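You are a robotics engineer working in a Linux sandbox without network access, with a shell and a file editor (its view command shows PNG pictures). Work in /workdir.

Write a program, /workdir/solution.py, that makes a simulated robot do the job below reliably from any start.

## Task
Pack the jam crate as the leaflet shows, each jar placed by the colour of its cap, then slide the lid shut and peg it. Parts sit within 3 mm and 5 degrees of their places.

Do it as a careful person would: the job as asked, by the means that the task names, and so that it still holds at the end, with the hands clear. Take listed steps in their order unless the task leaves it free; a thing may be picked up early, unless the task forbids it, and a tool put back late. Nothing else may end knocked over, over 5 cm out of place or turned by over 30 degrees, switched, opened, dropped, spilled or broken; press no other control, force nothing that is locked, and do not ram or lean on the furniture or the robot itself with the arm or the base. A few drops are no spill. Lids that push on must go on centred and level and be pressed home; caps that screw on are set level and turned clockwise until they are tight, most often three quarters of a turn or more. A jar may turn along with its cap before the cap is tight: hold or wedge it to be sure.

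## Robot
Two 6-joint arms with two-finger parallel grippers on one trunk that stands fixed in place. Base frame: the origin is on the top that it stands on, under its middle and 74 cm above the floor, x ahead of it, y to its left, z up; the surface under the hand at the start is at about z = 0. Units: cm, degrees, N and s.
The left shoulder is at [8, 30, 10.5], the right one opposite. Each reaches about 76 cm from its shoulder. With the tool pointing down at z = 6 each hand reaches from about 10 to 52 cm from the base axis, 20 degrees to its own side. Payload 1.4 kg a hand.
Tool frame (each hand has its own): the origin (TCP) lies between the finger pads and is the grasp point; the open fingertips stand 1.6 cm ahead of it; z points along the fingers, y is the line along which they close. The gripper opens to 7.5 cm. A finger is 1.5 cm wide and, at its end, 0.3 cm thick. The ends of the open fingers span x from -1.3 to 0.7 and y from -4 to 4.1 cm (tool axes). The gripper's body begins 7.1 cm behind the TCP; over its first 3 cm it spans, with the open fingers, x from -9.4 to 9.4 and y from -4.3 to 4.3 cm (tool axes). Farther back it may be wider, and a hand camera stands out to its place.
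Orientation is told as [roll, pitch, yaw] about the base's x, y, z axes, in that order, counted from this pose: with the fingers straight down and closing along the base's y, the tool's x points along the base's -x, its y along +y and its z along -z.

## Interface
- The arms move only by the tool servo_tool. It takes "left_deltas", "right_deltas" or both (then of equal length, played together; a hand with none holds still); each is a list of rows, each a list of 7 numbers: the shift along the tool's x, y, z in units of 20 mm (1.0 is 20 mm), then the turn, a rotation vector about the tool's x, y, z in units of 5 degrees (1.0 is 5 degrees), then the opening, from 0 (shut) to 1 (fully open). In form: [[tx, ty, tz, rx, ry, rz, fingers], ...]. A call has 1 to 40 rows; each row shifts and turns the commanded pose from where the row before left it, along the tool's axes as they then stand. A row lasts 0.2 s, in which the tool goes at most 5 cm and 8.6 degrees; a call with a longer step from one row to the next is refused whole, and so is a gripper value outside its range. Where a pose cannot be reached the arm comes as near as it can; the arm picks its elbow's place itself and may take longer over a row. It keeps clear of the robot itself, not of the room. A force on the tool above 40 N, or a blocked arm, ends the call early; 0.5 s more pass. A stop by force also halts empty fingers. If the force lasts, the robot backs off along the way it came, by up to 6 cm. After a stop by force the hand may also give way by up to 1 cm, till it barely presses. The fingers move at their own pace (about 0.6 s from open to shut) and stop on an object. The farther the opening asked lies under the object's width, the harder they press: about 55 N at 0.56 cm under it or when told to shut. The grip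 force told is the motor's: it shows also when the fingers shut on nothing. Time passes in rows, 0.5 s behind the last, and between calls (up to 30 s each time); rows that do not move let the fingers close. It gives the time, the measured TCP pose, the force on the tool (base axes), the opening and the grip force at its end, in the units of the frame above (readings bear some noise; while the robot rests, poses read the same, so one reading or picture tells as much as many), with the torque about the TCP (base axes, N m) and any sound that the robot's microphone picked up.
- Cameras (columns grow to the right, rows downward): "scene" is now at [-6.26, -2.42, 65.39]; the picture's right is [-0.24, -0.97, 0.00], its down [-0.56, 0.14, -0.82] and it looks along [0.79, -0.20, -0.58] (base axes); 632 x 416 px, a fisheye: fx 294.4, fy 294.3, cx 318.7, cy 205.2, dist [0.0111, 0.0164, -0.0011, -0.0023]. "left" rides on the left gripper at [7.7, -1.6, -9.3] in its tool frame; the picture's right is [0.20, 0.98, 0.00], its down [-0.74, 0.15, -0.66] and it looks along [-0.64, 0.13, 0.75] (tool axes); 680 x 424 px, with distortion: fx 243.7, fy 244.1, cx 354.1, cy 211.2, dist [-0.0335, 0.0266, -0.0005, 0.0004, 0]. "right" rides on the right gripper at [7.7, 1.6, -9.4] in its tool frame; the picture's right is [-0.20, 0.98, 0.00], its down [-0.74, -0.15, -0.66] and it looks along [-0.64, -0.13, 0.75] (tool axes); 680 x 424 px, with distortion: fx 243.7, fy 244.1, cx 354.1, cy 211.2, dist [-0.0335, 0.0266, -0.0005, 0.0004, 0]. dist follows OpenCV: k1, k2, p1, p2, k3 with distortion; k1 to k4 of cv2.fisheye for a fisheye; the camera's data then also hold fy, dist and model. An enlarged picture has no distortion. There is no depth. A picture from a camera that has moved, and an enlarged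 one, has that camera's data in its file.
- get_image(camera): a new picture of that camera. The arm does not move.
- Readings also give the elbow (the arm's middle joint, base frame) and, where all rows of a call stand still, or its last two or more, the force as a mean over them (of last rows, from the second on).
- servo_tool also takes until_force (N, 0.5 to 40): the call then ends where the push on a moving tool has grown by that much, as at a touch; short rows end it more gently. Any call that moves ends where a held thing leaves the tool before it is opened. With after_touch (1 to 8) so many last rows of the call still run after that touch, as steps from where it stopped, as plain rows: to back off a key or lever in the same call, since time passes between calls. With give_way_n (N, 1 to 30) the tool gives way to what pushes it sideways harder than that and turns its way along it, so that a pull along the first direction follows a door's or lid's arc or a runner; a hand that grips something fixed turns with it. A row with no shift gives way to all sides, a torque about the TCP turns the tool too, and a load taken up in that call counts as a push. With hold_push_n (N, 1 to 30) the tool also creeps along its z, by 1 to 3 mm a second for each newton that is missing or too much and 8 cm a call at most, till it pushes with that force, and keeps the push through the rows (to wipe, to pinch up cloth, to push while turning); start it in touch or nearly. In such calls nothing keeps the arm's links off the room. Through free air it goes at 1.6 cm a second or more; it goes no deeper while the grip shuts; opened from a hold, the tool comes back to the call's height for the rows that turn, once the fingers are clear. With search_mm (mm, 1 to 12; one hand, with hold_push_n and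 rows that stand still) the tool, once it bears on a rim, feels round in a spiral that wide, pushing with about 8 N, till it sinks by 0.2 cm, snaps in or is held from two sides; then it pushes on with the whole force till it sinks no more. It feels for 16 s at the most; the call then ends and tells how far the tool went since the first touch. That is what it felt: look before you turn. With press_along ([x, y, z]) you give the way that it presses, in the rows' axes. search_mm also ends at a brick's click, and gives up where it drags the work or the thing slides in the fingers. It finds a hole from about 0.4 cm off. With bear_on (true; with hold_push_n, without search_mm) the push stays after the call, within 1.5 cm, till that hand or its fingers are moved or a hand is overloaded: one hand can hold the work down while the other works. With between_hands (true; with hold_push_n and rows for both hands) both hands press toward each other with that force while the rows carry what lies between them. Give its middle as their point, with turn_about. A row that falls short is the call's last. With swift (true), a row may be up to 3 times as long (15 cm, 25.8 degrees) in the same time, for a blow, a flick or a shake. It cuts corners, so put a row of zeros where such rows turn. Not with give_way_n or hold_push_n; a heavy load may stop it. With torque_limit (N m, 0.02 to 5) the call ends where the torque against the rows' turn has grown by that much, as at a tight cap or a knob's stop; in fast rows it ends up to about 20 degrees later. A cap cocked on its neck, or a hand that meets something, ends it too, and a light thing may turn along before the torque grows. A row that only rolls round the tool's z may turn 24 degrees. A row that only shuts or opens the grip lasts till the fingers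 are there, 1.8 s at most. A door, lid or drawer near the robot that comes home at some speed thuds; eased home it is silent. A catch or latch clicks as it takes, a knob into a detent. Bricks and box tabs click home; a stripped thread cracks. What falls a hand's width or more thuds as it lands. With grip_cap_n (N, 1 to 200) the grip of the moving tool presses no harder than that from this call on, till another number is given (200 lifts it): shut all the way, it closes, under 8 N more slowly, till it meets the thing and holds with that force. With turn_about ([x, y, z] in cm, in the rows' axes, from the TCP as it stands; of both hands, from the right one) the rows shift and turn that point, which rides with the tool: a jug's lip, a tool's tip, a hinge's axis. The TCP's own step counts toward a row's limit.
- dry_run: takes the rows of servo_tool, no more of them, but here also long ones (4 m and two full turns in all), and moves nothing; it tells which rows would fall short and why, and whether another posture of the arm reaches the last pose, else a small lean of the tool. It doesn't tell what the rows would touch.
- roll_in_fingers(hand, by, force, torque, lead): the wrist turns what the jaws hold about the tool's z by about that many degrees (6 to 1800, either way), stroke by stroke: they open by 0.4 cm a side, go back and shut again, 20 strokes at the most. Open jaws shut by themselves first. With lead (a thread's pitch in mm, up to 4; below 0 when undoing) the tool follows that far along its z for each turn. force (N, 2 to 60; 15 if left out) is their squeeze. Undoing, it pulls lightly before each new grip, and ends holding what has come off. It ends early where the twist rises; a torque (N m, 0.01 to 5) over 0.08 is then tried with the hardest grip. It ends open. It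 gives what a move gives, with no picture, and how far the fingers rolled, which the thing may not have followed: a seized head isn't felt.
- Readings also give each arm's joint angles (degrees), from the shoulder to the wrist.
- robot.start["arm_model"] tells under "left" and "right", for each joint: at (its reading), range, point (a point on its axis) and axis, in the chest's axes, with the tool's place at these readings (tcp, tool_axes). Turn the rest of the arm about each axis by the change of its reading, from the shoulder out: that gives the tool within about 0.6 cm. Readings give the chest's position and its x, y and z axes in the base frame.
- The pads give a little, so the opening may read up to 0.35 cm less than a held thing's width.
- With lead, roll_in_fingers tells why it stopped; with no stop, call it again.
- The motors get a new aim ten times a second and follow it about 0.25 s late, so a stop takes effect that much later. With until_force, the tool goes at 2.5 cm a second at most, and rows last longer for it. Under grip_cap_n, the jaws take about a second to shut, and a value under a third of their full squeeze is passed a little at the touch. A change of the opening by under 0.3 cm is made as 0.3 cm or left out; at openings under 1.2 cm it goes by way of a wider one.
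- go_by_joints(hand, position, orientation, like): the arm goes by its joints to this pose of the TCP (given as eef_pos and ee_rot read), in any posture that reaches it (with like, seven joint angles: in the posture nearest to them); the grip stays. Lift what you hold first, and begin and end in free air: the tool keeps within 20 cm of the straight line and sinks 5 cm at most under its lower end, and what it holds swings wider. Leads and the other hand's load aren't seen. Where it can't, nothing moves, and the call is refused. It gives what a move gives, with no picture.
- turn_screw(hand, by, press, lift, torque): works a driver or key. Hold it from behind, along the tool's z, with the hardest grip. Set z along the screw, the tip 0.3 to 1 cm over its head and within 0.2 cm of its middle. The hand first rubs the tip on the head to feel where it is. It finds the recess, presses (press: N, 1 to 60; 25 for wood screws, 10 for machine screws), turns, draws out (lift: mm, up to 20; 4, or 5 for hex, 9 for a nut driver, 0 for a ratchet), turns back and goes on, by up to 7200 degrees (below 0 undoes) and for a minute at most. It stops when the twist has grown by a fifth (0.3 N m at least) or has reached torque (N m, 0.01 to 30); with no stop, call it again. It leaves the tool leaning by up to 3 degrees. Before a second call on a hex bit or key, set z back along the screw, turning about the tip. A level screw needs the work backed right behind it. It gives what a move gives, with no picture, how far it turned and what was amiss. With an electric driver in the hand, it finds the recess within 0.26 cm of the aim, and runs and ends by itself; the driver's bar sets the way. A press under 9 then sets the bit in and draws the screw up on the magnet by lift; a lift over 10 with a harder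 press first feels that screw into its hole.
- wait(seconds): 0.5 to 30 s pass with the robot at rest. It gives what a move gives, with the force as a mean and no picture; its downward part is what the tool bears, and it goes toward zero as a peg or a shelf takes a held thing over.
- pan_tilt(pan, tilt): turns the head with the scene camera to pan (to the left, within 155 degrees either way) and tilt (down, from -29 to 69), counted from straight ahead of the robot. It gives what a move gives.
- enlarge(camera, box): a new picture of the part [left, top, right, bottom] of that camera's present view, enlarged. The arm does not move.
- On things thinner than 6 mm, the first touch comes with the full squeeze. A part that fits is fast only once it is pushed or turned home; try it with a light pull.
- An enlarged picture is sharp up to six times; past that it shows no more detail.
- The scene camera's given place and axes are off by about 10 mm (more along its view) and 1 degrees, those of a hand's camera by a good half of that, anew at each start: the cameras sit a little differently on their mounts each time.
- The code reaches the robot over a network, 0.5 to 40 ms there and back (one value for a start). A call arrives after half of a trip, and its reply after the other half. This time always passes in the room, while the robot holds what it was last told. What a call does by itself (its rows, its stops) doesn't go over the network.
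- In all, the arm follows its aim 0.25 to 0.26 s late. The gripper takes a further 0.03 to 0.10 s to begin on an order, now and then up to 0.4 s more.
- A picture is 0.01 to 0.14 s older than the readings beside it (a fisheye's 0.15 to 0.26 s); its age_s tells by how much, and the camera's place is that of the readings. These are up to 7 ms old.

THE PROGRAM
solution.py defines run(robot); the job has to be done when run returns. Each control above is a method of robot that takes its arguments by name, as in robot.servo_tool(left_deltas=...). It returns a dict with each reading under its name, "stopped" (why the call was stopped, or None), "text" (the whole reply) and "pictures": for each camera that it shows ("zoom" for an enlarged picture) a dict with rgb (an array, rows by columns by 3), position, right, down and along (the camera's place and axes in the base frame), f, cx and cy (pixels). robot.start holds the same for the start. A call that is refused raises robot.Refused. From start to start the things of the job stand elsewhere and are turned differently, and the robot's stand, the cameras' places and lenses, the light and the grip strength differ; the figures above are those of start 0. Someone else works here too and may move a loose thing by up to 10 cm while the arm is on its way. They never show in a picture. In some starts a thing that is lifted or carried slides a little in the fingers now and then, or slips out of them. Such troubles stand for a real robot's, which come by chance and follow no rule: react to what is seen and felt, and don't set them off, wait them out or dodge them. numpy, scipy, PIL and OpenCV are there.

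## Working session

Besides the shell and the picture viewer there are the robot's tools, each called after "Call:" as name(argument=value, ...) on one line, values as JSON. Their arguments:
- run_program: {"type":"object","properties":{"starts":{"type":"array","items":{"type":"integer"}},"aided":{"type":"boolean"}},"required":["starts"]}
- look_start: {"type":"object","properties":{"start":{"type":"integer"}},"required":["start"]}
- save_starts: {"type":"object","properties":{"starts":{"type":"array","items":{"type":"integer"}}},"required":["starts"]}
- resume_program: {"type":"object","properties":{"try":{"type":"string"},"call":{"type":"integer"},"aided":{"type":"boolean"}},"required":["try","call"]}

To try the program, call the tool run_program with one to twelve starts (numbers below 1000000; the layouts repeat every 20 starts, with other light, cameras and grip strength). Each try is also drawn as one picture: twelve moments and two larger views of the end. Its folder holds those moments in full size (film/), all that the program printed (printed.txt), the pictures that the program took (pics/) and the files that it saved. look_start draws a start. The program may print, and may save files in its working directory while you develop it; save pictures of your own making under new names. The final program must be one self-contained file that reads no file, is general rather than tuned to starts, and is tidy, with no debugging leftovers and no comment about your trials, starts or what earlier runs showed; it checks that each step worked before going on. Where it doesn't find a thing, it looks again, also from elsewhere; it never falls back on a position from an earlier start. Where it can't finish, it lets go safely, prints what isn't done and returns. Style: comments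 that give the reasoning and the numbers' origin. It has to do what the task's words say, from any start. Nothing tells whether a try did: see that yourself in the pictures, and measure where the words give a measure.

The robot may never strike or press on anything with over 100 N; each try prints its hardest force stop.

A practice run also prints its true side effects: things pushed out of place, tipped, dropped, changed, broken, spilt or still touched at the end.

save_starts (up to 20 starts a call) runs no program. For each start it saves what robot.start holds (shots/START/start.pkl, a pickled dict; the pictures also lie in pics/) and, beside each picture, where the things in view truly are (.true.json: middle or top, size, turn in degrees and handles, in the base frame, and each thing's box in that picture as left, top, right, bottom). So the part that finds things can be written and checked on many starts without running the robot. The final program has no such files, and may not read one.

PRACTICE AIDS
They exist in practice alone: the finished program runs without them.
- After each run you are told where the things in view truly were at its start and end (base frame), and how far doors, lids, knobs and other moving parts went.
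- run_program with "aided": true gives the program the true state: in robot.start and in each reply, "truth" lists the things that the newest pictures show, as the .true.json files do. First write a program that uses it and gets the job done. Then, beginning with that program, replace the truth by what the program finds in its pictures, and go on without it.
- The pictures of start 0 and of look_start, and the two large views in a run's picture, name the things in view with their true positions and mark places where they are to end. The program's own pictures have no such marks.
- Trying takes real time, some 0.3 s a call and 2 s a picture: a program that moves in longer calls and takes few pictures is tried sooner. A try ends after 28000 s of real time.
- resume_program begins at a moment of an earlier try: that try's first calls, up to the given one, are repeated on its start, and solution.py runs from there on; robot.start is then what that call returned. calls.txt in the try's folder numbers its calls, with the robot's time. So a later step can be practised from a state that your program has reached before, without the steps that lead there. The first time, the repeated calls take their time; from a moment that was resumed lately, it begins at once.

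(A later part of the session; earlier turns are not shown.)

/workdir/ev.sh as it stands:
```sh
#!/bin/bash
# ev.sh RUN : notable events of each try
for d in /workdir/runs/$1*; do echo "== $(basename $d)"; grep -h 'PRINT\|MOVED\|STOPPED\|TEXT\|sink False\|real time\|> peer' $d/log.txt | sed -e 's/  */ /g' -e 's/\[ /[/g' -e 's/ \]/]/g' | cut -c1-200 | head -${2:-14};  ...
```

Call:
run_program(starts=[37,38,39,33,40,41,42,43,44,45,46,47], aided=true)

```text
start 37: the program ran to its end; ended at 647 s after 485 calls; force stops 0; side effects: none; picture: runs/022_start37/film.png
truly, at the start (base frame, cm): jam crate middle [33.7, 2.3, 4.5], turned -99.0 degrees; long divider middle [44.0, -25.0, 3.0], turned -90.0 degrees; short divider middle [38.5, -18.2, 3.0], turned -90.0 degrees; short divider middle [38.5, -31.8, 3.0], turned -90.0 degrees; strawberry jam jar middle [33.0, 21.6, 3.8], turned -125.0 degrees; quince jam jar middle [41.8, 30.4, 3.8], turned -111.0 degrees; plum jam jar middle [24.2, 21.6, 3.8], turned -97.0 degrees; gooseberry jam jar middle [41.8, 21.6, 3.8], turned -83.0 degrees; apricot jam jar middle [24.2, 30.4, 3.8], turned -69.0 degrees; blueberry jam jar middle [33.0, 30.4, 3.8], turned -55.0 degrees; sliding lid middle [28.0, -22.8, 3.0], turned -90.0 degrees; green tray middle [33.0, 26.0, 0.8], turned -90.0 degrees; green tray middle [33.5, -25.0, 1.1], turned -90.0 degrees; yellow t-shirt middle [43.7, 53.6, 3.4], its own corners (two of the hem, then the upper outer ends) [[43.7, 46.7, 0.2], [43.7, 52.4, 0.1], [53.0, 56.5, 0.1], [35.5, 47.7, 0.5]], the middle of its top edge [44.2, 62.7, 0.2], 21% lying open; jam crate leaflet middle [58.2, 4.9, 13.3], turned -90.0 degrees
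truly, at the end (base frame, cm): jam crate middle [23.1, 2.2, 4.5], turned -91.0 degrees; long divider middle [23.1, 2.2, 3.2], turned -91.0 degrees; short divider middle [23.2, 5.3, 3.2], turned 177.0 degrees; short divider middle [23.1, -0.8, 3.2], turned -4.0 degrees; strawberry jam jar middle [26.4, 8.4, 4.0], turned 59.0 degrees; quince jam jar middle [26.2, 2.2, 4.0], turned -112.0 degrees; plum jam jar middle [26.1, -3.9, 4.0], turned -99.0 degrees; gooseberry jam jar middle [20.1, 8.5, 4.0], turned 148.0 degrees; apricot jam jar middle [20.2, 2.2, 4.0], turned -30.0 degrees; blueberry jam jar middle [20.0, -3.9, 4.0], turned -55.0 degrees; sliding lid middle [23.0, 1.5, 9.0], turned -91.0 degrees; lid peg middle [22.9, -7.6, 8.3], turned -71.0 degrees; green tray middle [33.0, 26.0, 0.8], turned -90.0 degrees; green tray middle [33.5, -25.0, 1.1], turned -90.0 degrees; yellow t-shirt middle [43.7, 53.6, 3.4], its own corners (two of the hem, then the upper outer ends) [[43.7, 46.7, 0.2], [43.7, 52.4, 0.1], [53.0, 56.5, 0.1], [35.5, 47.7, 0.5]], the middle of its top edge [44.2, 62.7, 0.2], 21% lying open
485 The crate is packed, shut and pegged.

start 38: the program ran to its end; ended at 663 s after 530 calls; force stops 0; side effects: none; picture: runs/022_start38/film.png
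truly, at the start (base frame, cm): jam crate middle [23.5, -1.9, 4.5], turned -178.0 degrees; long divider middle [39.0, -30.0, 3.0], turned -90.0 degrees; short divider middle [33.5, -23.2, 3.0], turned -90.0 degrees; short divider middle [33.5, -36.8, 3.0], turned -90.0 degrees; strawberry jam jar middle [28.0, 16.6, 3.8], turned -125.0 degrees; quince jam jar middle [36.8, 25.4, 3.8], turned -111.0 degrees; plum jam jar middle [19.2, 16.6, 3.8], turned -97.0 degrees; gooseberry jam jar middle [36.8, 16.6, 3.8], turned -83.0 degrees; apricot jam jar middle [19.2, 25.4, 3.8], turned -69.0 degrees; blueberry jam jar middle [28.0, 25.4, 3.8], turned -55.0 degrees; sliding lid middle [23.0, -27.8, 3.0], turned -90.0 degrees; green tray middle [28.5, -30.0, 1.1], turned -90.0 degrees; green tray middle [28.0, 21.0, 0.8], turned -90.0 degrees; yellow t-shirt middle [38.7, 48.6, 3.4], its own corners (two of the hem, then the upper outer ends) [[38.7, 41.7, 0.2], [38.7, 47.4, 0.1], [48.0, 51.5, 0.1], [30.5, 42.7, 0.5]], the middle of its top edge [39.2, 57.7, 0.2], 21% lying open; jam crate leaflet middle [54.8, 0.0, 13.3], turned -89.0 degrees
truly, at the end (base frame, cm): jam crate middle [23.3, -2.2, 4.5], turned -92.0 degrees; long divider middle [23.3, -2.2, 3.2], turned -92.0 degrees; short divider middle [23.4, 0.9, 3.2], turned 177.0 degrees; short divider middle [23.2, -5.3, 3.2], turned -1.0 degrees; strawberry jam jar middle [26.6, 3.8, 4.0], turned 99.0 degrees; quince jam jar middle [26.5, -2.4, 4.0], turned -113.0 degrees; plum jam jar middle [26.2, -8.3, 4.0], turned -99.0 degrees; gooseberry jam jar middle [20.4, 4.0, 4.0], turned 171.0 degrees; apricot jam jar middle [20.2, -1.9, 4.0], turned -90.0 degrees; blueberry jam jar middle [20.2, -8.1, 4.0],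 turned -57.0 degrees; sliding lid middle [23.3, -2.9, 9.0], turned -92.0 degrees; lid peg middle [23.0, -12.0, 8.3], turned -52.0 degrees; green tray middle [28.5, -30.0, 1.1], turned -90.0 degrees; yellow t-shirt middle [38.7, 48.6, 3.4], its own corners (two of the hem, then the upper outer ends) [[38.7, 41.7, 0.2], [38.7, 47.4, 0.1], [48.0, 51.5, 0.1], [30.5, 42.7, 0.5]], the middle of its top edge [39.2, 57.7, 0.2], 21% lying open; green tray middle [28.0, 21.0, 0.8], turned -90.0 degrees
530 The crate is packed, shut and pegged.

start 39: the program ran to its end; ended at 566 s after 436 calls; force stops 0; side effects: none; picture: runs/022_start39/film.png
truly, at the start (base frame, cm): jam crate middle [28.3, 2.0, 4.5], turned 177.0 degrees; long divider middle [44.0, -25.0, 3.0], turned -90.0 degrees; short divider middle [38.5, -18.2, 3.0], turned -90.0 degrees; short divider middle [38.5, -31.8, 3.0], turned -90.0 degrees; strawberry jam jar middle [33.9, 21.7, 3.8], turned -127.0 degrees; quince jam jar middle [42.9, 30.3, 3.8], turned -113.0 degrees; plum jam jar middle [25.1, 22.0, 3.8], turned -99.0 degrees; gooseberry jam jar middle [42.7, 21.5, 3.8], turned -85.0 degrees; apricot jam jar middle [25.3, 30.8, 3.8], turned -71.0 degrees; blueberry jam jar middle [34.1, 30.5, 3.8], turned -57.0 degrees; sliding lid middle [28.0, -22.8, 3.0], turned -90.0 degrees; lid peg middle [27.5, -35.8, 2.3], turned -90.0 degrees; green tray middle [34.0, 26.1, 0.8], turned -92.0 degrees; green tray middle [33.5, -25.0, 1.1], turned -90.0 degrees; yellow t-shirt middle [43.7, 53.6, 3.4], its own corners (two of the hem, then the upper outer ends) [[43.7, 46.7, 0.2], [43.7, 52.4, 0.1], [53.0, 56.5, 0.1], [35.5, 47.7, 0.5]], the middle of its top edge [44.2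, 62.7, 0.2], 21% lying open; jam crate leaflet middle [60.0, -2.3, 13.3], turned -91.0 degrees
truly, at the end (base frame, cm): jam crate middle [24.0, 2.4, 4.5], turned -90.0 degrees; long divider middle [24.1, 2.5, 3.2], turned -90.0 degrees; short divider middle [24.1, 5.5, 3.2], turned -180.0 degrees; short divider middle [24.1, -0.5, 3.2], turned 178.0 degrees; strawberry jam jar middle [27.2, 8.6, 4.0], turned 78.0 degrees; quince jam jar middle [27.1, 2.4, 4.0], turned -114.0 degrees; plum jam jar middle [27.1, -3.7, 4.0], turned -99.0 degrees; gooseberry jam jar middle [21.1, 8.7, 4.0], turned -11.0 degrees; apricot jam jar middle [21.1, 2.5, 4.0], turned -32.0 degrees; blueberry jam jar middle [21.1, -3.6, 4.0], turned -57.0 degrees; sliding lid middle [24.0, 1.7, 9.0], turned -90.0 degrees; lid peg middle [24.0, -7.4, 8.3], turned -70.0 degrees; green tray middle [33.5, -25.0, 1.1], turned -90.0 degrees; green tray middle [34.0, 26.1, 0.8], turned -92.0 degrees; yellow t-shirt middle [43.7, 53.6, 3.4], its own corners (two of the hem, then the upper outer ends) [[43.7, 46.7, 0.2], [43.7, 52.4, 0.1], [53.0, 56.5, 0.1], [35.5, 47.7, 0.5]], the middle of its top edge [44.2, 62.7, 0.2], 21% lying open
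436 The crate is packed, shut and pegged.

start 33: the program ran to its end; ended at 634 s after 462 calls; force stops 0; side effects: none; picture: runs/022_start33/film.png
truly, at the start (base frame, cm): jam crate middle [33.8, 3.4, 4.5], turned -91.0 degrees; long divider middle [43.8, -25.6, 3.0], turned -96.0 degrees; short divider middle [39.0, -18.3, 3.0], turned -96.0 degrees; short divider middle [37.7, -31.8, 3.0], turned -96.0 degrees; strawberry jam jar middle [33.0, 21.6, 3.8], turned -125.0 degrees; quince jam jar middle [41.8, 30.4, 3.8], turned -111.0 degrees; plum jam jar middle [24.2, 21.6, 3.8], turned -97.0 degrees; gooseberry jam jar middle [41.8, 21.6, 3.8], turned -83.0 degrees; apricot jam jar middle [24.2, 30.4, 3.8], turned -69.0 degrees; blueberry jam jar middle [33.0, 30.4, 3.8], turned -55.0 degrees; sliding lid middle [28.1, -21.8, 3.0], turned -96.0 degrees; lid peg middle [26.3, -34.7, 2.3], turned -96.0 degrees; green tray middle [33.0, 26.0, 0.8], turned -90.0 degrees; green tray middle [33.4, -24.6, 1.1], turned -96.0 degrees; yellow t-shirt middle [43.7, 53.6, 3.4], its own corners (two of the hem, then the upper outer ends) [[43.7, 46.7, 0.2], [43.7, 52.4, 0.1], [53.0, 56.5, 0.1], [35.5, 47.7, 0.5]], the middle of its top edge [44.2, 62.7, 0.2], 21% lying open; jam crate leaflet middle [60.0, 6.0, 13.3], turned -90.0 degrees
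truly, at the end (base frame, cm): jam crate middle [25.4, 3.4, 4.5], turned -90.0 degrees; long divider middle [25.4, 3.4, 3.2], turned -90.0 degrees; short divider middle [25.4, 6.4, 3.2], turned 179.0 degrees; short divider middle [25.4, 0.3, 3.2], turned -180.0 degrees; strawberry jam jar middle [28.6, 9.6, 4.0], turned 17.0 degrees; quince jam jar middle [28.4, 3.3, 4.0], turned -111.0 degrees; plum jam jar middle [28.4, -2.7, 4.0], turned -98.0 degrees; gooseberry jam jar middle [22.4, 9.6, 4.0], turned -8.0 degrees; apricot jam jar middle [22.5, 3.5, 4.0], turned -32.0 degrees; blueberry jam jar middle [22.5, -2.6, 4.0], turned -56.0 degrees; sliding lid middle [25.4, 2.6, 9.0], turned -90.0 degrees; lid peg middle [25.4, -6.4, 8.3], turned -70.0 degrees; green tray middle [33.0, 26.0, 0.8], turned -90.0 degrees; green tray middle [33.3, -24.6, 1.1], turned -96.0 degrees; yellow t-shirt middle [43.7, 53.6, 3.4], its own corners (two of the hem, then the upper outer ends) [[43.7, 46.7, 0.2], [43.7, 52.4, 0.1], [53.0, 56.5, 0.1], [35.5, 47.7, 0.5]], the middle of its top edge [44.2, 62.7, 0.2], 21% lying open
462 The crate is packed, shut and pegged.

start 40: the program ran to its end; ended at 721 s after 572 calls; force stops 0; side effects: none; picture: runs/022_start40/film.png
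truly, at the start (base frame, cm): jam crate middle [37.3, 1.9, 4.5], turned -94.0 degrees; long divider middle [44.0, -25.0, 3.0], turned -90.0 degrees; short divider middle [38.5, -18.2, 3.0], turned -90.0 degrees; short divider middle [38.5, -31.8, 3.0], turned -90.0 degrees; strawberry jam jar middle [31.2, 21.9, 3.8], turned -123.0 degrees; quince jam jar middle [39.7, 31.0, 3.8], turned -109.0 degrees; plum jam jar middle [22.4, 21.7, 3.8], turned -95.0 degrees; gooseberry jam jar middle [40.0, 22.2, 3.8], turned -81.0 degrees; apricot jam jar middle [22.1, 30.5, 3.8], turned -67.0 degrees; blueberry jam jar middle [30.9, 30.7, 3.8], turned -53.0 degrees; sliding lid middle [28.0, -22.8, 3.0], turned -90.0 degrees; lid peg middle [27.5, -35.8, 2.3], turned -90.0 degrees; green tray middle [33.5, -25.0, 1.1], turned -90.0 degrees; green tray middle [31.1, 26.3, 0.8], turned -88.0 degrees; yellow t-shirt middle [43.7, 53.6, 3.4], its own corners (two of the hem, then the upper outer ends) [[43.7, 46.7, 0.2], [43.7, 52.4, 0.1], [53.0, 56.5, 0.1], [35.5, 47.7, 0.5]], the middle of its top edge [44.2, 62.7, 0.2], 21% lying open; jam crate leaflet middle [59.2, 8.4, 13.3], turned -88.0 degrees
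truly, at the end (base frame, cm): jam crate middle [23.7, 2.6, 4.5], turned -91.0 degrees; long divider middle [23.8, 2.7, 3.2], turned -91.0 degrees; short divider middle [23.8, 5.8, 3.2], turned -180.0 degrees; short divider middle [23.7, -0.4, 3.2], turned -180.0 degrees; strawberry jam jar middle [26.8, 8.7, 4.0], turned 96.0 degrees; quince jam jar middle [26.7, 2.6, 4.0], turned -106.0 degrees; plum jam jar middle [26.7, -3.5, 4.0], turned -98.0 degrees; gooseberry jam jar middle [20.8, 8.9, 4.0], turned -11.0 degrees; apricot jam jar middle [20.6, 2.6, 4.0], turned -28.0 degrees; blueberry jam jar middle [20.6, -3.5, 4.0], turned -56.0 degrees; sliding lid middle [23.8, 1.8, 9.0], turned -91.0 degrees; lid peg middle [23.7, -7.2, 8.3], turned -71.0 degrees; green tray middle [31.1, 26.3, 0.8], turned -88.0 degrees; green tray middle [33.6, -25.0, 1.1], turned -90.0 degrees; yellow t-shirt middle [43.7, 53.6, 3.4], its own corners (two of the hem, then the upper outer ends) [[43.7, 46.7, 0.2], [43.7, 52.4, 0.1], [53.0, 56.5, 0.1], [35.5, 47.7, 0.5]], the middle of its top edge [44.2, 62.7, 0.2], 21% lying open
158 Trouble: the left arm stopped: stopped in row 4 (left hand): the held thing left the tool; the commanded pose is now the measured one
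572 The crate is packed, shut and pegged.

start 41: the program ran to its end; ended at 810 s after 571 calls; force stops 0; side effects: none; picture: runs/022_start41/film.png
truly, at the start (base frame, cm): jam crate middle [33.5, 5.1, 4.5], turned -164.0 degrees; long divider middle [44.0, -25.0, 3.0], turned -90.0 degrees; short divider middle [38.5, -18.2, 3.0], turned -90.0 degrees; short divider middle [38.5, -31.8, 3.0], turned -90.0 degrees; strawberry jam jar middle [33.0, 21.6, 3.8], turned -125.0 degrees; quince jam jar middle [41.8, 30.4, 3.8], turned -111.0 degrees; plum jam jar middle [24.2, 21.6, 3.8], turned -97.0 degrees; gooseberry jam jar middle [41.8, 21.6, 3.8], turned -83.0 degrees; apricot jam jar middle [24.2, 30.4, 3.8], turned -69.0 degrees; blueberry jam jar middle [33.0, 30.4, 3.8], turned -55.0 degrees; sliding lid middle [28.0, -22.8, 3.0], turned -90.0 degrees; lid peg middle [27.5, -35.8, 2.3], turned -90.0 degrees; green tray middle [33.0, 26.0, 0.8], turned -90.0 degrees; green tray middle [33.5, -25.0, 1.1], turned -90.0 degrees; yellow t-shirt middle [43.7, 53.6, 3.4], its own corners (two of the hem, then the upper outer ends) [[43.7, 46.7, 0.2], [43.7, 52.4, 0.1], [53.0, 56.5, 0.1], [35.5, 47.7, 0.5]], the middle of its top edge [44.2, 62.7, 0.2], 21% lying open; jam crate leaflet middle [59.8, 8.6, 13.3], turned -89.0 degrees
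truly, at the end (base frame, cm): jam crate middle [21.9, 2.6, 4.5], turned -91.0 degrees; long divider middle [21.9, 2.6, 3.2], turned -91.0 degrees; short divider middle [22.0, 5.7, 3.2], turned 179.0 degrees; short divider middle [21.9, -0.4, 3.2], turned -2.0 degrees; strawberry jam jar middle [25.0, 8.6, 4.0], turned 97.0 degrees; quince jam jar middle [25.0, 2.5, 4.0], turned -113.0 degrees; plum jam jar middle [24.8, -3.7, 4.0], turned -100.0 degrees; gooseberry jam jar middle [18.9, 8.8, 4.0], turned 150.0 degrees; apricot jam jar middle [19.0, 2.6, 4.0], turned -30.0 degrees; blueberry jam jar middle [18.6, -3.5, 4.0], turned -58.0 degrees; sliding lid middle [21.9, 1.8, 9.0], turned -91.0 degrees; lid peg middle [21.7, -7.2, 8.3], turned -75.0 degrees; green tray middle [33.0, 26.0, 0.8], turned -90.0 degrees; green tray middle [33.5, -25.0, 1.1], turned -90.0 degrees; yellow t-shirt middle [43.7, 53.6, 3.4], its own corners (two of the hem, then the upper outer ends) [[43.7, 46.7, 0.2], [43.7, 52.4, 0.1], [53.0, 56.5, 0.1], [35.5, 47.7, 0.5]], the middle of its top edge [44.2, 62.7, 0.2], 21% lying open
500 Trouble: the peg does not find the sill's hole
525 Trouble: the peg does not find the sill's hole
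571 Not done: lid

start 42: the program ran to its end; ended at 657 s after 492 calls; force stops 0; side effects: none; picture: runs/022_start42/film.png
truly, at the start (base frame, cm): jam crate middle [34.4, 4.2, 4.5], turned -179.0 degrees; long divider middle [44.0, -25.0, 3.0], turned -90.0 degrees; short divider middle [38.5, -18.2, 3.0], turned -90.0 degrees; short divider middle [38.5, -31.8, 3.0], turned -90.0 degrees; strawberry jam jar middle [33.0, 21.6, 3.8], turned -125.0 degrees; quince jam jar middle [41.8, 30.4, 3.8], turned -111.0 degrees; plum jam jar middle [24.2, 21.6, 3.8], turned -97.0 degrees; gooseberry jam jar middle [41.8, 21.6, 3.8], turned -83.0 degrees; apricot jam jar middle [24.2, 30.4, 3.8], turned -69.0 degrees; blueberry jam jar middle [33.0, 30.4, 3.8], turned -55.0 degrees; sliding lid middle [28.0, -22.8, 3.0], turned -90.0 degrees; lid peg middle [27.5, -35.8, 2.3], turned -90.0 degrees; green tray middle [33.0, 26.0, 0.8], turned -90.0 degrees; green tray middle [33.5, -25.0, 1.1], turned -90.0 degrees; yellow t-shirt middle [43.7, 53.6, 3.4], its own corners (two of the hem, then the upper outer ends) [[43.7, 46.7, 0.2], [43.7, 52.4, 0.1], [53.0, 56.5, 0.1], [35.5, 47.7, 0.5]], the middle of its top edge [44.2, 62.7, 0.2], 21% lying open; jam crate leaflet middle [59.0, 4.8, 13.3], turned -90.0 degrees
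truly, at the end (base frame, cm): jam crate middle [22.3, 2.7, 4.5], turned -91.0 degrees; long divider middle [22.3, 2.7, 3.2], turned -91.0 degrees; short divider middle [22.3, 5.8, 3.2], turned 179.0 degrees; short divider middle [22.2, -0.3, 3.2], turned -4.0 degrees; strawberry jam jar middle [25.4, 8.8, 4.0], turned 79.0 degrees; quince jam jar middle [25.4, 2.7, 4.0], turned -108.0 degrees; plum jam jar middle [25.4, -3.5, 4.0], turned -99.0 degrees; gooseberry jam jar middle [19.2, 8.9, 4.0], turned 146.0 degrees; apricot jam jar middle [19.4, 2.8, 4.0], turned -30.0 degrees; blueberry jam jar middle [19.2, -3.3, 4.0], turned -57.0 degrees; sliding lid middle [22.2, 1.9, 9.0], turned -91.0 degrees; lid peg middle [22.1, -7.2, 8.3], turned -70.0 degrees; green tray middle [33.0, 26.0, 0.8], turned -90.0 degrees; green tray middle [33.5, -24.9, 1.1], turned -90.0 degrees; yellow t-shirt middle [43.7, 53.6, 3.4], its own corners (two of the hem, then the upper outer ends) [[43.7, 46.7, 0.2], [43.7, 52.4, 0.1], [53.0, 56.5, 0.1], [35.5, 47.7, 0.5]], the middle of its top edge [44.2, 62.7, 0.2], 21% lying open
320 Trouble: the blue jar does not go down
492 The crate is packed, shut and pegged.

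start 43: the program ran to its end; ended at 604 s after 450 calls; force stops 0; side effects: none; picture: runs/022_start43/film.png
truly, at the start (base frame, cm): jam crate middle [27.9, 1.6, 4.5], turned 176.0 degrees; long divider middle [44.2, -26.2, 3.0], turned -94.0 degrees; short divider middle [39.2, -19.0, 3.0], turned -94.0 degrees; short divider middle [38.2, -32.6, 3.0], turned -94.0 degrees; strawberry jam jar middle [31.9, 22.1, 3.8], turned -123.0 degrees; quince jam jar middle [40.3, 31.2, 3.8], turned -109.0 degrees; plum jam jar middle [23.1, 21.7, 3.8], turned -95.0 degrees; gooseberry jam jar middle [40.7, 22.5, 3.8], turned -81.0 degrees; apricot jam jar middle [22.7, 30.5, 3.8], turned -67.0 degrees; blueberry jam jar middle [31.5, 30.9, 3.8], turned -53.0 degrees; sliding lid middle [28.4, -22.8, 3.0], turned -94.0 degrees; lid peg middle [27.0, -35.7, 2.3], turned -94.0 degrees; green tray middle [31.7, 26.5, 0.8], turned -88.0 degrees; green tray middle [33.7, -25.4, 1.1], turned -94.0 degrees; yellow t-shirt middle [43.7, 53.6, 3.4], its own corners (two of the hem, then the upper outer ends) [[43.7, 46.7, 0.2], [43.7, 52.4, 0.1], [53.0, 56.5, 0.1], [35.5, 47.7, 0.5]], the middle of its top edge [44.2, 62.7, 0.2], 21% lying open; jam crate leaflet middle [59.5, 7.2, 13.3], turned -90.0 degrees
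truly, at the end (base frame, cm): jam crate middle [24.5, 3.6, 4.5], turned -90.0 degrees; long divider middle [24.6, 3.6, 3.2], turned -90.0 degrees; short divider middle [24.6, 6.7, 3.2], turned 180.0 degrees; short divider middle [24.5, 0.6, 3.2], turned 180.0 degrees; strawberry jam jar middle [27.6, 9.9, 4.0], turned 59.0 degrees; quince jam jar middle [27.6, 3.6, 4.0], turned -109.0 degrees; plum jam jar middle [27.7, -2.4, 4.0], turned -96.0 degrees; gooseberry jam jar middle [21.5, 9.8, 4.0], turned -6.0 degrees; apricot jam jar middle [21.6, 3.6, 4.0], turned -27.0 degrees; blueberry jam jar middle [21.4, -2.4, 4.0], turned -53.0 degrees; sliding lid middle [24.6, 2.9, 9.0], turned -90.0 degrees; lid peg middle [24.5, -6.2, 8.3], turned -70.0 degrees; green tray middle [31.7, 26.5, 0.8], turned -88.0 degrees; green tray middle [33.7, -25.4, 1.1], turned -94.0 degrees; yellow t-shirt middle [43.7, 53.6, 3.4], its own corners (two of the hem, then the upper outer ends) [[43.7, 46.7, 0.2], [43.7, 52.4, 0.1], [53.0, 56.5, 0.1], [35.5, 47.7, 0.5]], the middle of its top edge [44.2, 62.7, 0.2], 21% lying open
450 The crate is packed, shut and pegged.

start 44: the program ran to its end; ended at 626 s after 473 calls; force stops 0; side effects: none; picture: runs/022_start44/film.png
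truly, at the start (base frame, cm): jam crate middle [32.8, 0.9, 4.5], turned 9.0 degrees; long divider middle [44.0, -25.0, 3.0], turned -90.0 degrees; short divider middle [38.5, -18.2, 3.0], turned -90.0 degrees; short divider middle [38.5, -31.8, 3.0], turned -90.0 degrees; strawberry jam jar middle [33.4, 21.8, 3.8], turned -127.0 degrees; quince jam jar middle [42.4, 30.3, 3.8], turned -113.0 degrees; plum jam jar middle [24.6, 22.0, 3.8], turned -99.0 degrees; gooseberry jam jar middle [42.2, 21.5, 3.8], turned -85.0 degrees; apricot jam jar middle [24.8, 30.8, 3.8], turned -71.0 degrees; blueberry jam jar middle [33.6, 30.6, 3.8], turned -57.0 degrees; sliding lid middle [28.0, -22.8, 3.0], turned -90.0 degrees; lid peg middle [27.5, -35.8, 2.3], turned -90.0 degrees; green tray middle [33.5, 26.2, 0.8], turned -92.0 degrees; green tray middle [33.5, -25.0, 1.1], turned -90.0 degrees; yellow t-shirt middle [43.7, 53.6, 3.4], its own corners (two of the hem, then the upper outer ends) [[43.7, 46.7, 0.2], [43.7, 52.4, 0.1], [53.0, 56.5, 0.1], [35.5, 47.7, 0.5]], the middle of its top edge [44.2, 62.7, 0.2], 21% lying open; jam crate leaflet middle [58.8, 5.5, 13.3], turned -91.0 degrees
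truly, at the end (base frame, cm): jam crate middle [23.9, 3.1, 4.5], turned -89.0 degrees; long divider middle [23.9, 3.2, 3.2], turned -89.0 degrees; short divider middle [23.9, 6.2, 3.2], turned -179.0 degrees; short divider middle [23.9, 0.1, 3.2], turned 1.0 degrees; strawberry jam jar middle [26.9, 9.3, 4.0], turned 79.0 degrees; quince jam jar middle [26.9, 3.1, 4.0], turned -111.0 degrees; plum jam jar middle [27.1, -2.9, 4.0], turned -97.0 degrees; gooseberry jam jar middle [20.8, 9.2, 4.0], turned -8.0 degrees; apricot jam jar middle [20.9, 3.0, 4.0], turned -29.0 degrees; blueberry jam jar middle [20.9, -3.0, 4.0], turned -54.0 degrees; sliding lid middle [23.8, 2.5, 9.0], turned -89.0 degrees; lid peg middle [24.0, -6.6, 8.3], turned -69.0 degrees; green tray middle [33.5, 26.2, 0.8], turned -92.0 degrees; green tray middle [33.5, -25.0, 1.1], turned -90.0 degrees; yellow t-shirt middle [43.7, 53.6, 3.4], its own corners (two of the hem, then the upper outer ends) [[43.7, 46.7, 0.2], [43.7, 52.4, 0.1], [53.0, 56.5, 0.1], [35.5, 47.7, 0.5]], the middle of its top edge [44.2, 62.7, 0.2], 21% lying open
473 The crate is packed, shut and pegged.

start 45: the program ran to its end; ended at 584 s after 458 calls; force stops 0; side effects: none; picture: runs/022_start45/film.png
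truly, at the start (base frame, cm): jam crate middle [34.7, 3.5, 4.5], turned -95.0 degrees; long divider middle [44.0, -25.0, 3.0], turned -90.0 degrees; short divider middle [38.5, -18.2, 3.0], turned -90.0 degrees; short divider middle [38.5, -31.8, 3.0], turned -90.0 degrees; strawberry jam jar middle [34.7, 22.4, 3.8], turned -120.0 degrees; quince jam jar middle [42.8, 31.9, 3.8], turned -106.0 degrees; plum jam jar middle [25.9, 21.7, 3.8], turned -92.0 degrees; gooseberry jam jar middle [43.5, 23.1, 3.8], turned -78.0 degrees; apricot jam jar middle [25.2, 30.5, 3.8], turned -64.0 degrees; blueberry jam jar middle [34.0, 31.2, 3.8], turned -50.0 degrees; sliding lid middle [28.0, -22.8, 3.0], turned -90.0 degrees; lid peg middle [27.5, -35.8, 2.3], turned -90.0 degrees; green tray middle [34.4, 26.8, 0.8], turned -85.0 degrees; green tray middle [33.5, -25.0, 1.1], turned -90.0 degrees; yellow t-shirt middle [43.7, 53.6, 3.4], its own corners (two of the hem, then the upper outer ends) [[43.7, 46.7, 0.2], [43.7, 52.4, 0.1], [53.0, 56.5, 0.1], [35.5, 47.7, 0.5]], the middle of its top edge [44.2, 62.7, 0.2], 21% lying open; jam crate leaflet middle [60.0, 6.0, 13.3], turned -90.0 degrees
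truly, at the end (base frame, cm): jam crate middle [23.5, 2.0, 4.5], turned -91.0 degrees; long divider middle [23.5, 2.0, 3.2], turned -91.0 degrees; short divider middle [23.6, 5.1, 3.2], turned 180.0 degrees; short divider middle [23.5, -1.0, 3.2], turned 178.0 degrees; strawberry jam jar middle [26.9, 8.1, 4.0], turned 63.0 degrees; quince jam jar middle [26.6, 1.9, 4.0], turned -107.0 degrees; plum jam jar middle [26.6, -4.2, 4.0], turned -95.0 degrees; gooseberry jam jar middle [20.5, 8.2, 4.0], turned 155.0 degrees; apricot jam jar middle [20.6, 1.9, 4.0], turned -26.0 degrees; blueberry jam jar middle [20.4, -4.1, 4.0], turned -54.0 degrees; sliding lid middle [23.5, 1.3, 9.0], turned -91.0 degrees; lid peg middle [23.3, -7.8, 8.3], turned -71.0 degrees; green tray middle [33.5, -25.0, 1.1], turned -90.0 degrees; green tray middle [34.4, 26.8, 0.8], turned -85.0 degrees; yellow t-shirt middle [43.7, 53.6, 3.4], its own corners (two of the hem, then the upper outer ends) [[43.7, 46.7, 0.2], [43.7, 52.4, 0.1], [53.0, 56.5, 0.1], [35.5, 47.7, 0.5]], the middle of its top edge [44.2, 62.7, 0.2], 21% lying open
458 The crate is packed, shut and pegged.

start 46: the program ran to its end; ended at 619 s after 479 calls; force stops 0; side effects: none; picture: runs/022_start46/film.png
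truly, at the start (base frame, cm): jam crate middle [34.6, 0.9, 4.5], turned 166.0 degrees; long divider middle [44.0, -25.0, 3.0], turned -90.0 degrees; short divider middle [38.5, -18.2, 3.0], turned -90.0 degrees; short divider middle [38.5, -31.8, 3.0], turned -90.0 degrees; strawberry jam jar middle [33.0, 21.6, 3.8], turned -125.0 degrees; quince jam jar middle [41.8, 30.4, 3.8], turned -111.0 degrees; plum jam jar middle [24.2, 21.6, 3.8], turned -97.0 degrees; gooseberry jam jar middle [41.8, 21.6, 3.8], turned -83.0 degrees; apricot jam jar middle [24.2, 30.4, 3.8], turned -69.0 degrees; blueberry jam jar middle [33.0, 30.4, 3.8], turned -55.0 degrees; sliding lid middle [28.0, -22.8, 3.0], turned -90.0 degrees; lid peg middle [27.5, -35.8, 2.3], turned -90.0 degrees; green tray middle [33.0, 26.0, 0.8], turned -90.0 degrees; green tray middle [33.5, -25.0, 1.1], turned -90.0 degrees; yellow t-shirt middle [43.7, 53.6, 3.4], its own corners (two of the hem, then the upper outer ends) [[43.7, 46.7, 0.2], [43.7, 52.4, 0.1], [53.0, 56.5, 0.1], [35.5, 47.7, 0.5]], the middle of its top edge [44.2, 62.7, 0.2], 21% lying open; jam crate leaflet middle [59.6, 7.8, 13.3], turned -88.0 degrees
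truly, at the end (base frame, cm): jam crate middle [22.8, 3.3, 4.5], turned -91.0 degrees; long divider middle [22.8, 3.3, 3.2], turned -91.0 degrees; short divider middle [22.8, 6.4, 3.2], turned 179.0 degrees; short divider middle [22.7, 0.3, 3.2], turned -1.0 degrees; strawberry jam jar middle [26.0, 9.5, 4.0], turned 99.0 degrees; quince jam jar middle [25.8, 3.3, 4.0], turned -112.0 degrees; plum jam jar middle [25.6, -2.8, 4.0], turned -99.0 degrees; gooseberry jam jar middle [19.8, 9.3, 4.0], turned 151.0 degrees; apricot jam jar middle [19.7, 3.4, 4.0], turned -32.0 degrees; blueberry jam jar middle [19.6, -2.8, 4.0], turned -57.0 degrees; sliding lid middle [22.8, 2.6, 9.0], turned -92.0 degrees; lid peg middle [22.5, -6.5, 8.3], turned -73.0 degrees; green tray middle [33.0, 26.0, 0.8], turned -90.0 degrees; green tray middle [33.5, -25.0, 1.1], turned -90.0 degrees; yellow t-shirt middle [43.7, 53.6, 3.4], its own corners (two of the hem, then the upper outer ends) [[43.7, 46.7, 0.2], [43.7, 52.4, 0.1], [53.0, 56.5, 0.1], [35.5, 47.7, 0.5]], the middle of its top edge [44.2, 62.7, 0.2], 21% lying open
479 The crate is packed, shut and pegged.

start 47: the program ran to its end; ended at 583 s after 450 calls; force stops 0; side effects: none; picture: runs/022_start47/film.png
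truly, at the start (base frame, cm): jam crate middle [37.4, 3.0, 4.5], turned -89.0 degrees; long divider middle [43.8, -25.8, 3.0], turned -90.0 degrees; short divider middle [38.3, -19.1, 3.0], turned -90.0 degrees; short divider middle [38.4, -32.7, 3.0], turned -90.0 degrees; strawberry jam jar middle [33.0, 21.6, 3.8], turned -125.0 degrees; quince jam jar middle [41.8, 30.4, 3.8], turned -111.0 degrees; plum jam jar middle [24.2, 21.6, 3.8], turned -97.0 degrees; gooseberry jam jar middle [41.8, 21.6, 3.8], turned -83.0 degrees; apricot jam jar middle [24.2, 30.4, 3.8], turned -69.0 degrees; blueberry jam jar middle [33.0, 30.4, 3.8], turned -55.0 degrees; sliding lid middle [27.8, -23.7, 3.0], turned -90.0 degrees; lid peg middle [27.4, -36.8, 2.3], turned -90.0 degrees; green tray middle [33.0, 26.0, 0.8], turned -90.0 degrees; green tray middle [33.3, -25.9, 1.1], turned -90.0 degrees; yellow t-shirt middle [43.7, 53.6, 3.4], its own corners (two of the hem, then the upper outer ends) [[43.7, 46.7, 0.2], [43.7, 52.4, 0.1], [53.0, 56.5, 0.1], [35.5, 47.7, 0.5]], the middle of its top edge [44.2, 62.7, 0.2], 21% lying open; jam crate leaflet middle [59.1, 5.0, 13.3], turned -90.0 degrees
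truly, at the end (base frame, cm): jam crate middle [24.5, 2.1, 4.5], turned -88.0 degrees; long divider middle [24.6, 2.1, 3.2], turned -89.0 degrees; short divider middle [24.5, 5.2, 3.2], turned -179.0 degrees; short divider middle [24.6, -0.9, 3.2], turned 1.0 degrees; strawberry jam jar middle [27.4, 8.4, 4.0], turned 102.0 degrees; quince jam jar middle [27.6, 2.2, 4.0], turned -110.0 degrees; plum jam jar middle [27.8, -3.8, 4.0], turned -96.0 degrees; gooseberry jam jar middle [21.3, 8.3, 4.0], turned -7.0 degrees; apricot jam jar middle [21.6, 2.1, 4.0], turned -27.0 degrees; blueberry jam jar middle [21.8, -4.0, 4.0], turned -53.0 degrees; sliding lid middle [24.5, 1.3, 9.0], turned -89.0 degrees; lid peg middle [24.8, -7.7, 8.3], turned -69.0 degrees; green tray middle [33.4, -25.9, 1.1], turned -90.0 degrees; green tray middle [33.0, 26.0, 0.8], turned -90.0 degrees; yellow t-shirt middle [43.7, 53.6, 3.4], its own corners (two of the hem, then the upper outer ends) [[43.7, 46.7, 0.2], [43.7, 52.4, 0.1], [53.0, 56.5, 0.1], [35.5, 47.7, 0.5]], the middle of its top edge [44.2, 62.7, 0.2], 21% lying open
450 The crate is packed, shut and pegged.
```

```bash
cd /workdir && ls && wc -l src/*.py && ./ev.sh 022 | head -150
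```

```text
F.pkl
F2.pkl
build.sh
col.py
debug.py
dev.py
dimfit.py
dims.py
dims2.py
dims3.py
e1.py
e2.py
e3.py
e4.py
e5.py
ed.py
ev.sh
exp_base.py
exp_base2.py
f1.py
f2.py
fits.pkl
g.pkl
g2.pkl
geo1.py
geo10.py
geo11.py
geo2.py
geo3.py
geo4.py
geo5.py
geo6.py
geo7.py
geo8.py
geo9.py
jst.py
k1.py
kin.py
lg.sh
m.png
m0.png
m12.png
m16.png
m2.png
m4.png
m8.png
mock.py
mont.py
old
ov_347.jpg
ov_348.jpg
ov_354.jpg
ov_355.jpg
ov_361.jpg
ov_362.jpg
ov_366.jpg
ov_371.jpg
ov_373.jpg
ov_387.jpg
ov_413.jpg
ovs.py
pics
rck.py
replay.py
rp.py
rs.sh
runs
shots
sol018.py
solution.py
src
src_019
start0
t1.py
t2.py
t3.py
tl.py
tr.py
truth.txt
viz.py
   59 src/a_geom.py
  275 src/b_vision.py
   70 src/c_kin.py
  136 src/d_shapes.py
  157 src/e_belief.py
  201 src/f_arm.py
   90 src/g_find.py
  398 src/h_job.py
  291 src/i_steps.py
  116 src/j_run.py
 1793 total
== 022_start33
140 MOVED second short divider [-0.09 -0.01 0.18 -0.09 1.94 0.14]
397 MOVED lid [0.06 0.02 -0.36 0.19 -2.58 -0.01]
462 PRINT The crate is packed, shut and pegged.
real time 1326
383 INSPECT | red [-0.11 0.13] 0.58 | pur [0.01 -0.07] 0.23 | yel [0.05 -0.01] 0.17 | gre [-0.11 0.05] 0.40 | blu [-0.08 0.15] 0.56 | ora [-0.13 0.12] 0.58
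383 TRUE| red [-0.1 0.15] | pur [0. -0.05] | yel [0.1 -0.05] | gre [-0.1 0.05] | blu [-0.1 0.15] | ora [-0.1 0.15]
== 022_start37
485 PRINT The crate is packed, shut and pegged.
real time 1356
407 INSPECT | red [-0.12 0.08] 0.46 | pur [-0.04 0.04] 0.18 | yel [-0.03 0.07] 0.24 | gre [-0.1 -0.05] 0.37 | blu [0.09 0.12] 0.51 | ora [0.03 0.11] 0.37
407 TRUE| red [-0.06 0.14] | pur [-0.05 0.06] | yel [0.05 0.05] | gre [-0.15 -0.06] | blu [0.05 0.06] | ora [0.05 0.15]
== 022_start38
162 MOVED crate [-0.06 -0.05 -0.13 0.54 -0.06 0.06]
339 MOVED blue jar [-0.33 0.01 0.12 0.06 2.56 -0.01]
384 MOVED orange jar [-0.12 -0.02 0.2 -0.05 1.59 0.]
530 PRINT The crate is packed, shut and pegged.
real time 1377
456 INSPECT | red [-0.03 0.08] 0.28 | pur [-0.1 0.03] 0.35 | yel [0.06 0.18] 0.64 | gre [-0.06 -0.01] 0.19 | blu [-0.12 0.13] 0.58 | ora [-0.16 -0.07] 0.60
456 TRUE| red [-0.01 0.04] | pur [-0.1 0.06] | yel [0.09 0.16] | gre [0. -0.06] | blu [-0.1 0.16] | ora [-0.19 -0.06]
== 022_start39
131 MOVED second short divider [0.06 0.04 -0.11 0.16 -0.91 -0.14]
436 PRINT The crate is packed, shut and pegged.
real time 1228
365 INSPECT | red [-0.06 0.1] 0.39 | pur [0.07 -0.01] 0.22 | yel [0.06 0.04] 0.23 | gre [-0.12 0.09] 0.49 | blu [-0.02 0.14] 0.46 | ora [-0.03 0.14] 0.48
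365 TRUE| red [-0.1 0.15] | pur [0. 0.05] | yel [0. 0.05] | gre [-0.1 0.15] | blu [-0.1 0.15] | ora [-0.1 0.15]
== 022_start40
125 MOVED second short divider [-0.31 -0.01 0.25 0.59 2.25 0.4]
158 STOPPED stopped in row 4 (left hand): the held thing left the tool; the commanded pose is now the measured one
158 PRINT Trouble: the left arm stopped: stopped in row 4 (left hand): the held thing left the tool; the commanded pose is now the measured one
314 MOVED green jar [-0.04 -0. -0.45 0.03 -1. 0.]
572 PRINT The crate is packed, shut and pegged.
real time 1477
491 INSPECT | red [-0.02 -0.03] 0.12 | pur [-0.01 -0.04] 0.13 | yel [-0.02 -0.02] 0.09 | gre [-0.13 0.08] 0.52 | blu [0.02 0.01] 0.06 | ora [0.07 -0.07] 0.33
491 TRUE| red [-0.05 -0.06] | pur [-0.05 0.06] | yel [-0.05 -0.05] | gre [-0.15 0.04] | blu [0.05 0.06] | ora [0.05 -0.05]
== 022_start41
61 MOVED long divider [-0.06 0.08 0.02 1.22 0.18 0.23]
 sink False offset [0.04 0.05 1.32 0.46 0.24 0.18] height 1.32
500 PRINT Trouble: the peg does not find the sill's hole
 sink False offset [0.01 0.14 1.26 0.55 0.33 -0.03] height 1.27
525 PRINT Trouble: the peg does not find the sill's hole
571 PRINT Not done: lid
real time 1643
426 INSPECT | red [-0.02 -0.08] 0.26 | pur [0.09 0.01] 0.30 | yel [0.07 0.05] 0.30 | gre [-0.07 -0.03] 0.25 | blu [0.1 -0.02] 0.34 | ora [0.06 0.17] 0.60
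426 TRUE| red [0.05 -0.06] | pur [0.15 -0.04] | yel [0.15 0.05] | gre [-0.05 -0.06] | blu [0.06 -0.14] | ora [0.05 0.15]
== 022_start42
265 MOVED green jar [-0.23 -0.01 -0.69 -0.17 0.02 -0.01]
316 MOVED blue jar [-0.32 -0.03 0.32 0.19 2.94 -0.01]
320 PRINT Trouble: the blue jar does not go down
331 MOVED blue jar [0.02 -0.01 -0.7 -0.33 -0.26 0.05]
492 PRINT The crate is packed, shut and pegged.
real time 1409
421 INSPECT | red [-0.06 -0.02] 0.20 | pur [0.01 0.13] 0.42 | yel [-0.09 0.12] 0.50 | gre [-0.08 -0.12] 0.48 | blu [-0.04 0.11] 0.37 | ora [-0.13 0.16] 0.68
421 TRUE| red [-0.15 0.04] | pur [-0.06 0.26] | yel [-0.16 0.15] | gre [-0.15 -0.06] | blu [-0.05 0.16] | ora [-0.15 0.25]
== 022_start43
450 PRINT The crate is packed, shut and pegged.
real time 1289
374 INSPECT | red [-0.17 0.02] 0.55 | pur [-0.08 0.09] 0.41 | yel [-0.05 -0.02] 0.18 | gre [-0.12 0.01] 0.39 | blu [-0.05 -0.11] 0.38 | ora [0.02 0.13] 0.44
374 TRUE| red [-0.1 0.05] | pur [-0.1 0.15] | yel [0. 0.05] | gre [-0.1 0.05] | blu [0. -0.05] | ora [0.1 0.15]
== 022_start44
100 MOVED first short divider [0.05 0.02 -0.03 0.09 -0.4 -0.13]
473 PRINT The crate is packed, shut and pegged.
real time 1325
403 INSPECT | red [-0.03 0.06] 0.22 | pur [-0. 0.02] 0.07 | yel [0.11 -0.01] 0.36 | gre [-0.04 0.05] 0.21 | blu [-0.02 -0.03] 0.14 | ora [0.09 0.08] 0.40
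403 TRUE| red [-0.05 0.06] | pur [-0.05 0.04] | yel [0.05 -0.05] | gre [-0.05 0.06] | blu [-0.05 -0.06] | ora [0.05 0.05]
== 022_start45
458 PRINT The crate is packed, shut and pegged.
real time 1236
387 INSPECT | red [-0.1 0.18] 0.70 | pur [0.02 0.11] 0.38 | yel [-0.03 0.09] 0.30 | gre [-0.08 -0.02] 0.27 | blu [0. 0.07] 0.22 | ora [0.06 0.13] 0.49
387 TRUE| red [-0.16 0.24] | pur [-0.06 0.16] | yel [-0.05 0.05] | gre [-0.15 -0.06] | blu [-0.05 0.06] | ora [0.05 0.15]
== 022_start46
170 MOVED red jar [0.13 0.05 -0.67 0.25 -1.63 0.03]
479 PRINT The crate is packed, shut and pegged.
real time 1313
403 INSPECT | red [-0.14 0.08] 0.53 | pur [-0.07 -0.08] 0.34 | yel [-0.04 -0.02] 0.16 | gre [0.15 -0.06] 0.54 | blu [0.07 0.02] 0.25 | ora [0.02 0.02] 0.11
403 TRUE| red [-0.15 0.04] | pur [-0.05 -0.14] | yel [0.05 -0.05] | gre [0.15 -0.05] | blu [0.05 -0.04] | ora [0.05 -0.05]
== 022_start47
450 PRINT The crate is packed, shut and pegged.
real time 1244
371 INSPECT | red [-0.09 -0.04] 0.31 | pur [-0.04 0.08] 0.29 | yel [0.01 -0.02] 0.05 | gre [-0.1 0.01] 0.32 | blu [-0.05 0.15] 0.52 | ora [-0.03 0.16] 0.55
371 TRUE| red [-0.09 0.07] | pur [-0.09 0.04] | yel [0.01 0.05] | gre [-0.21 0.07] | blu [-0.1 0.14] | ora [-0.1 0.15]
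```

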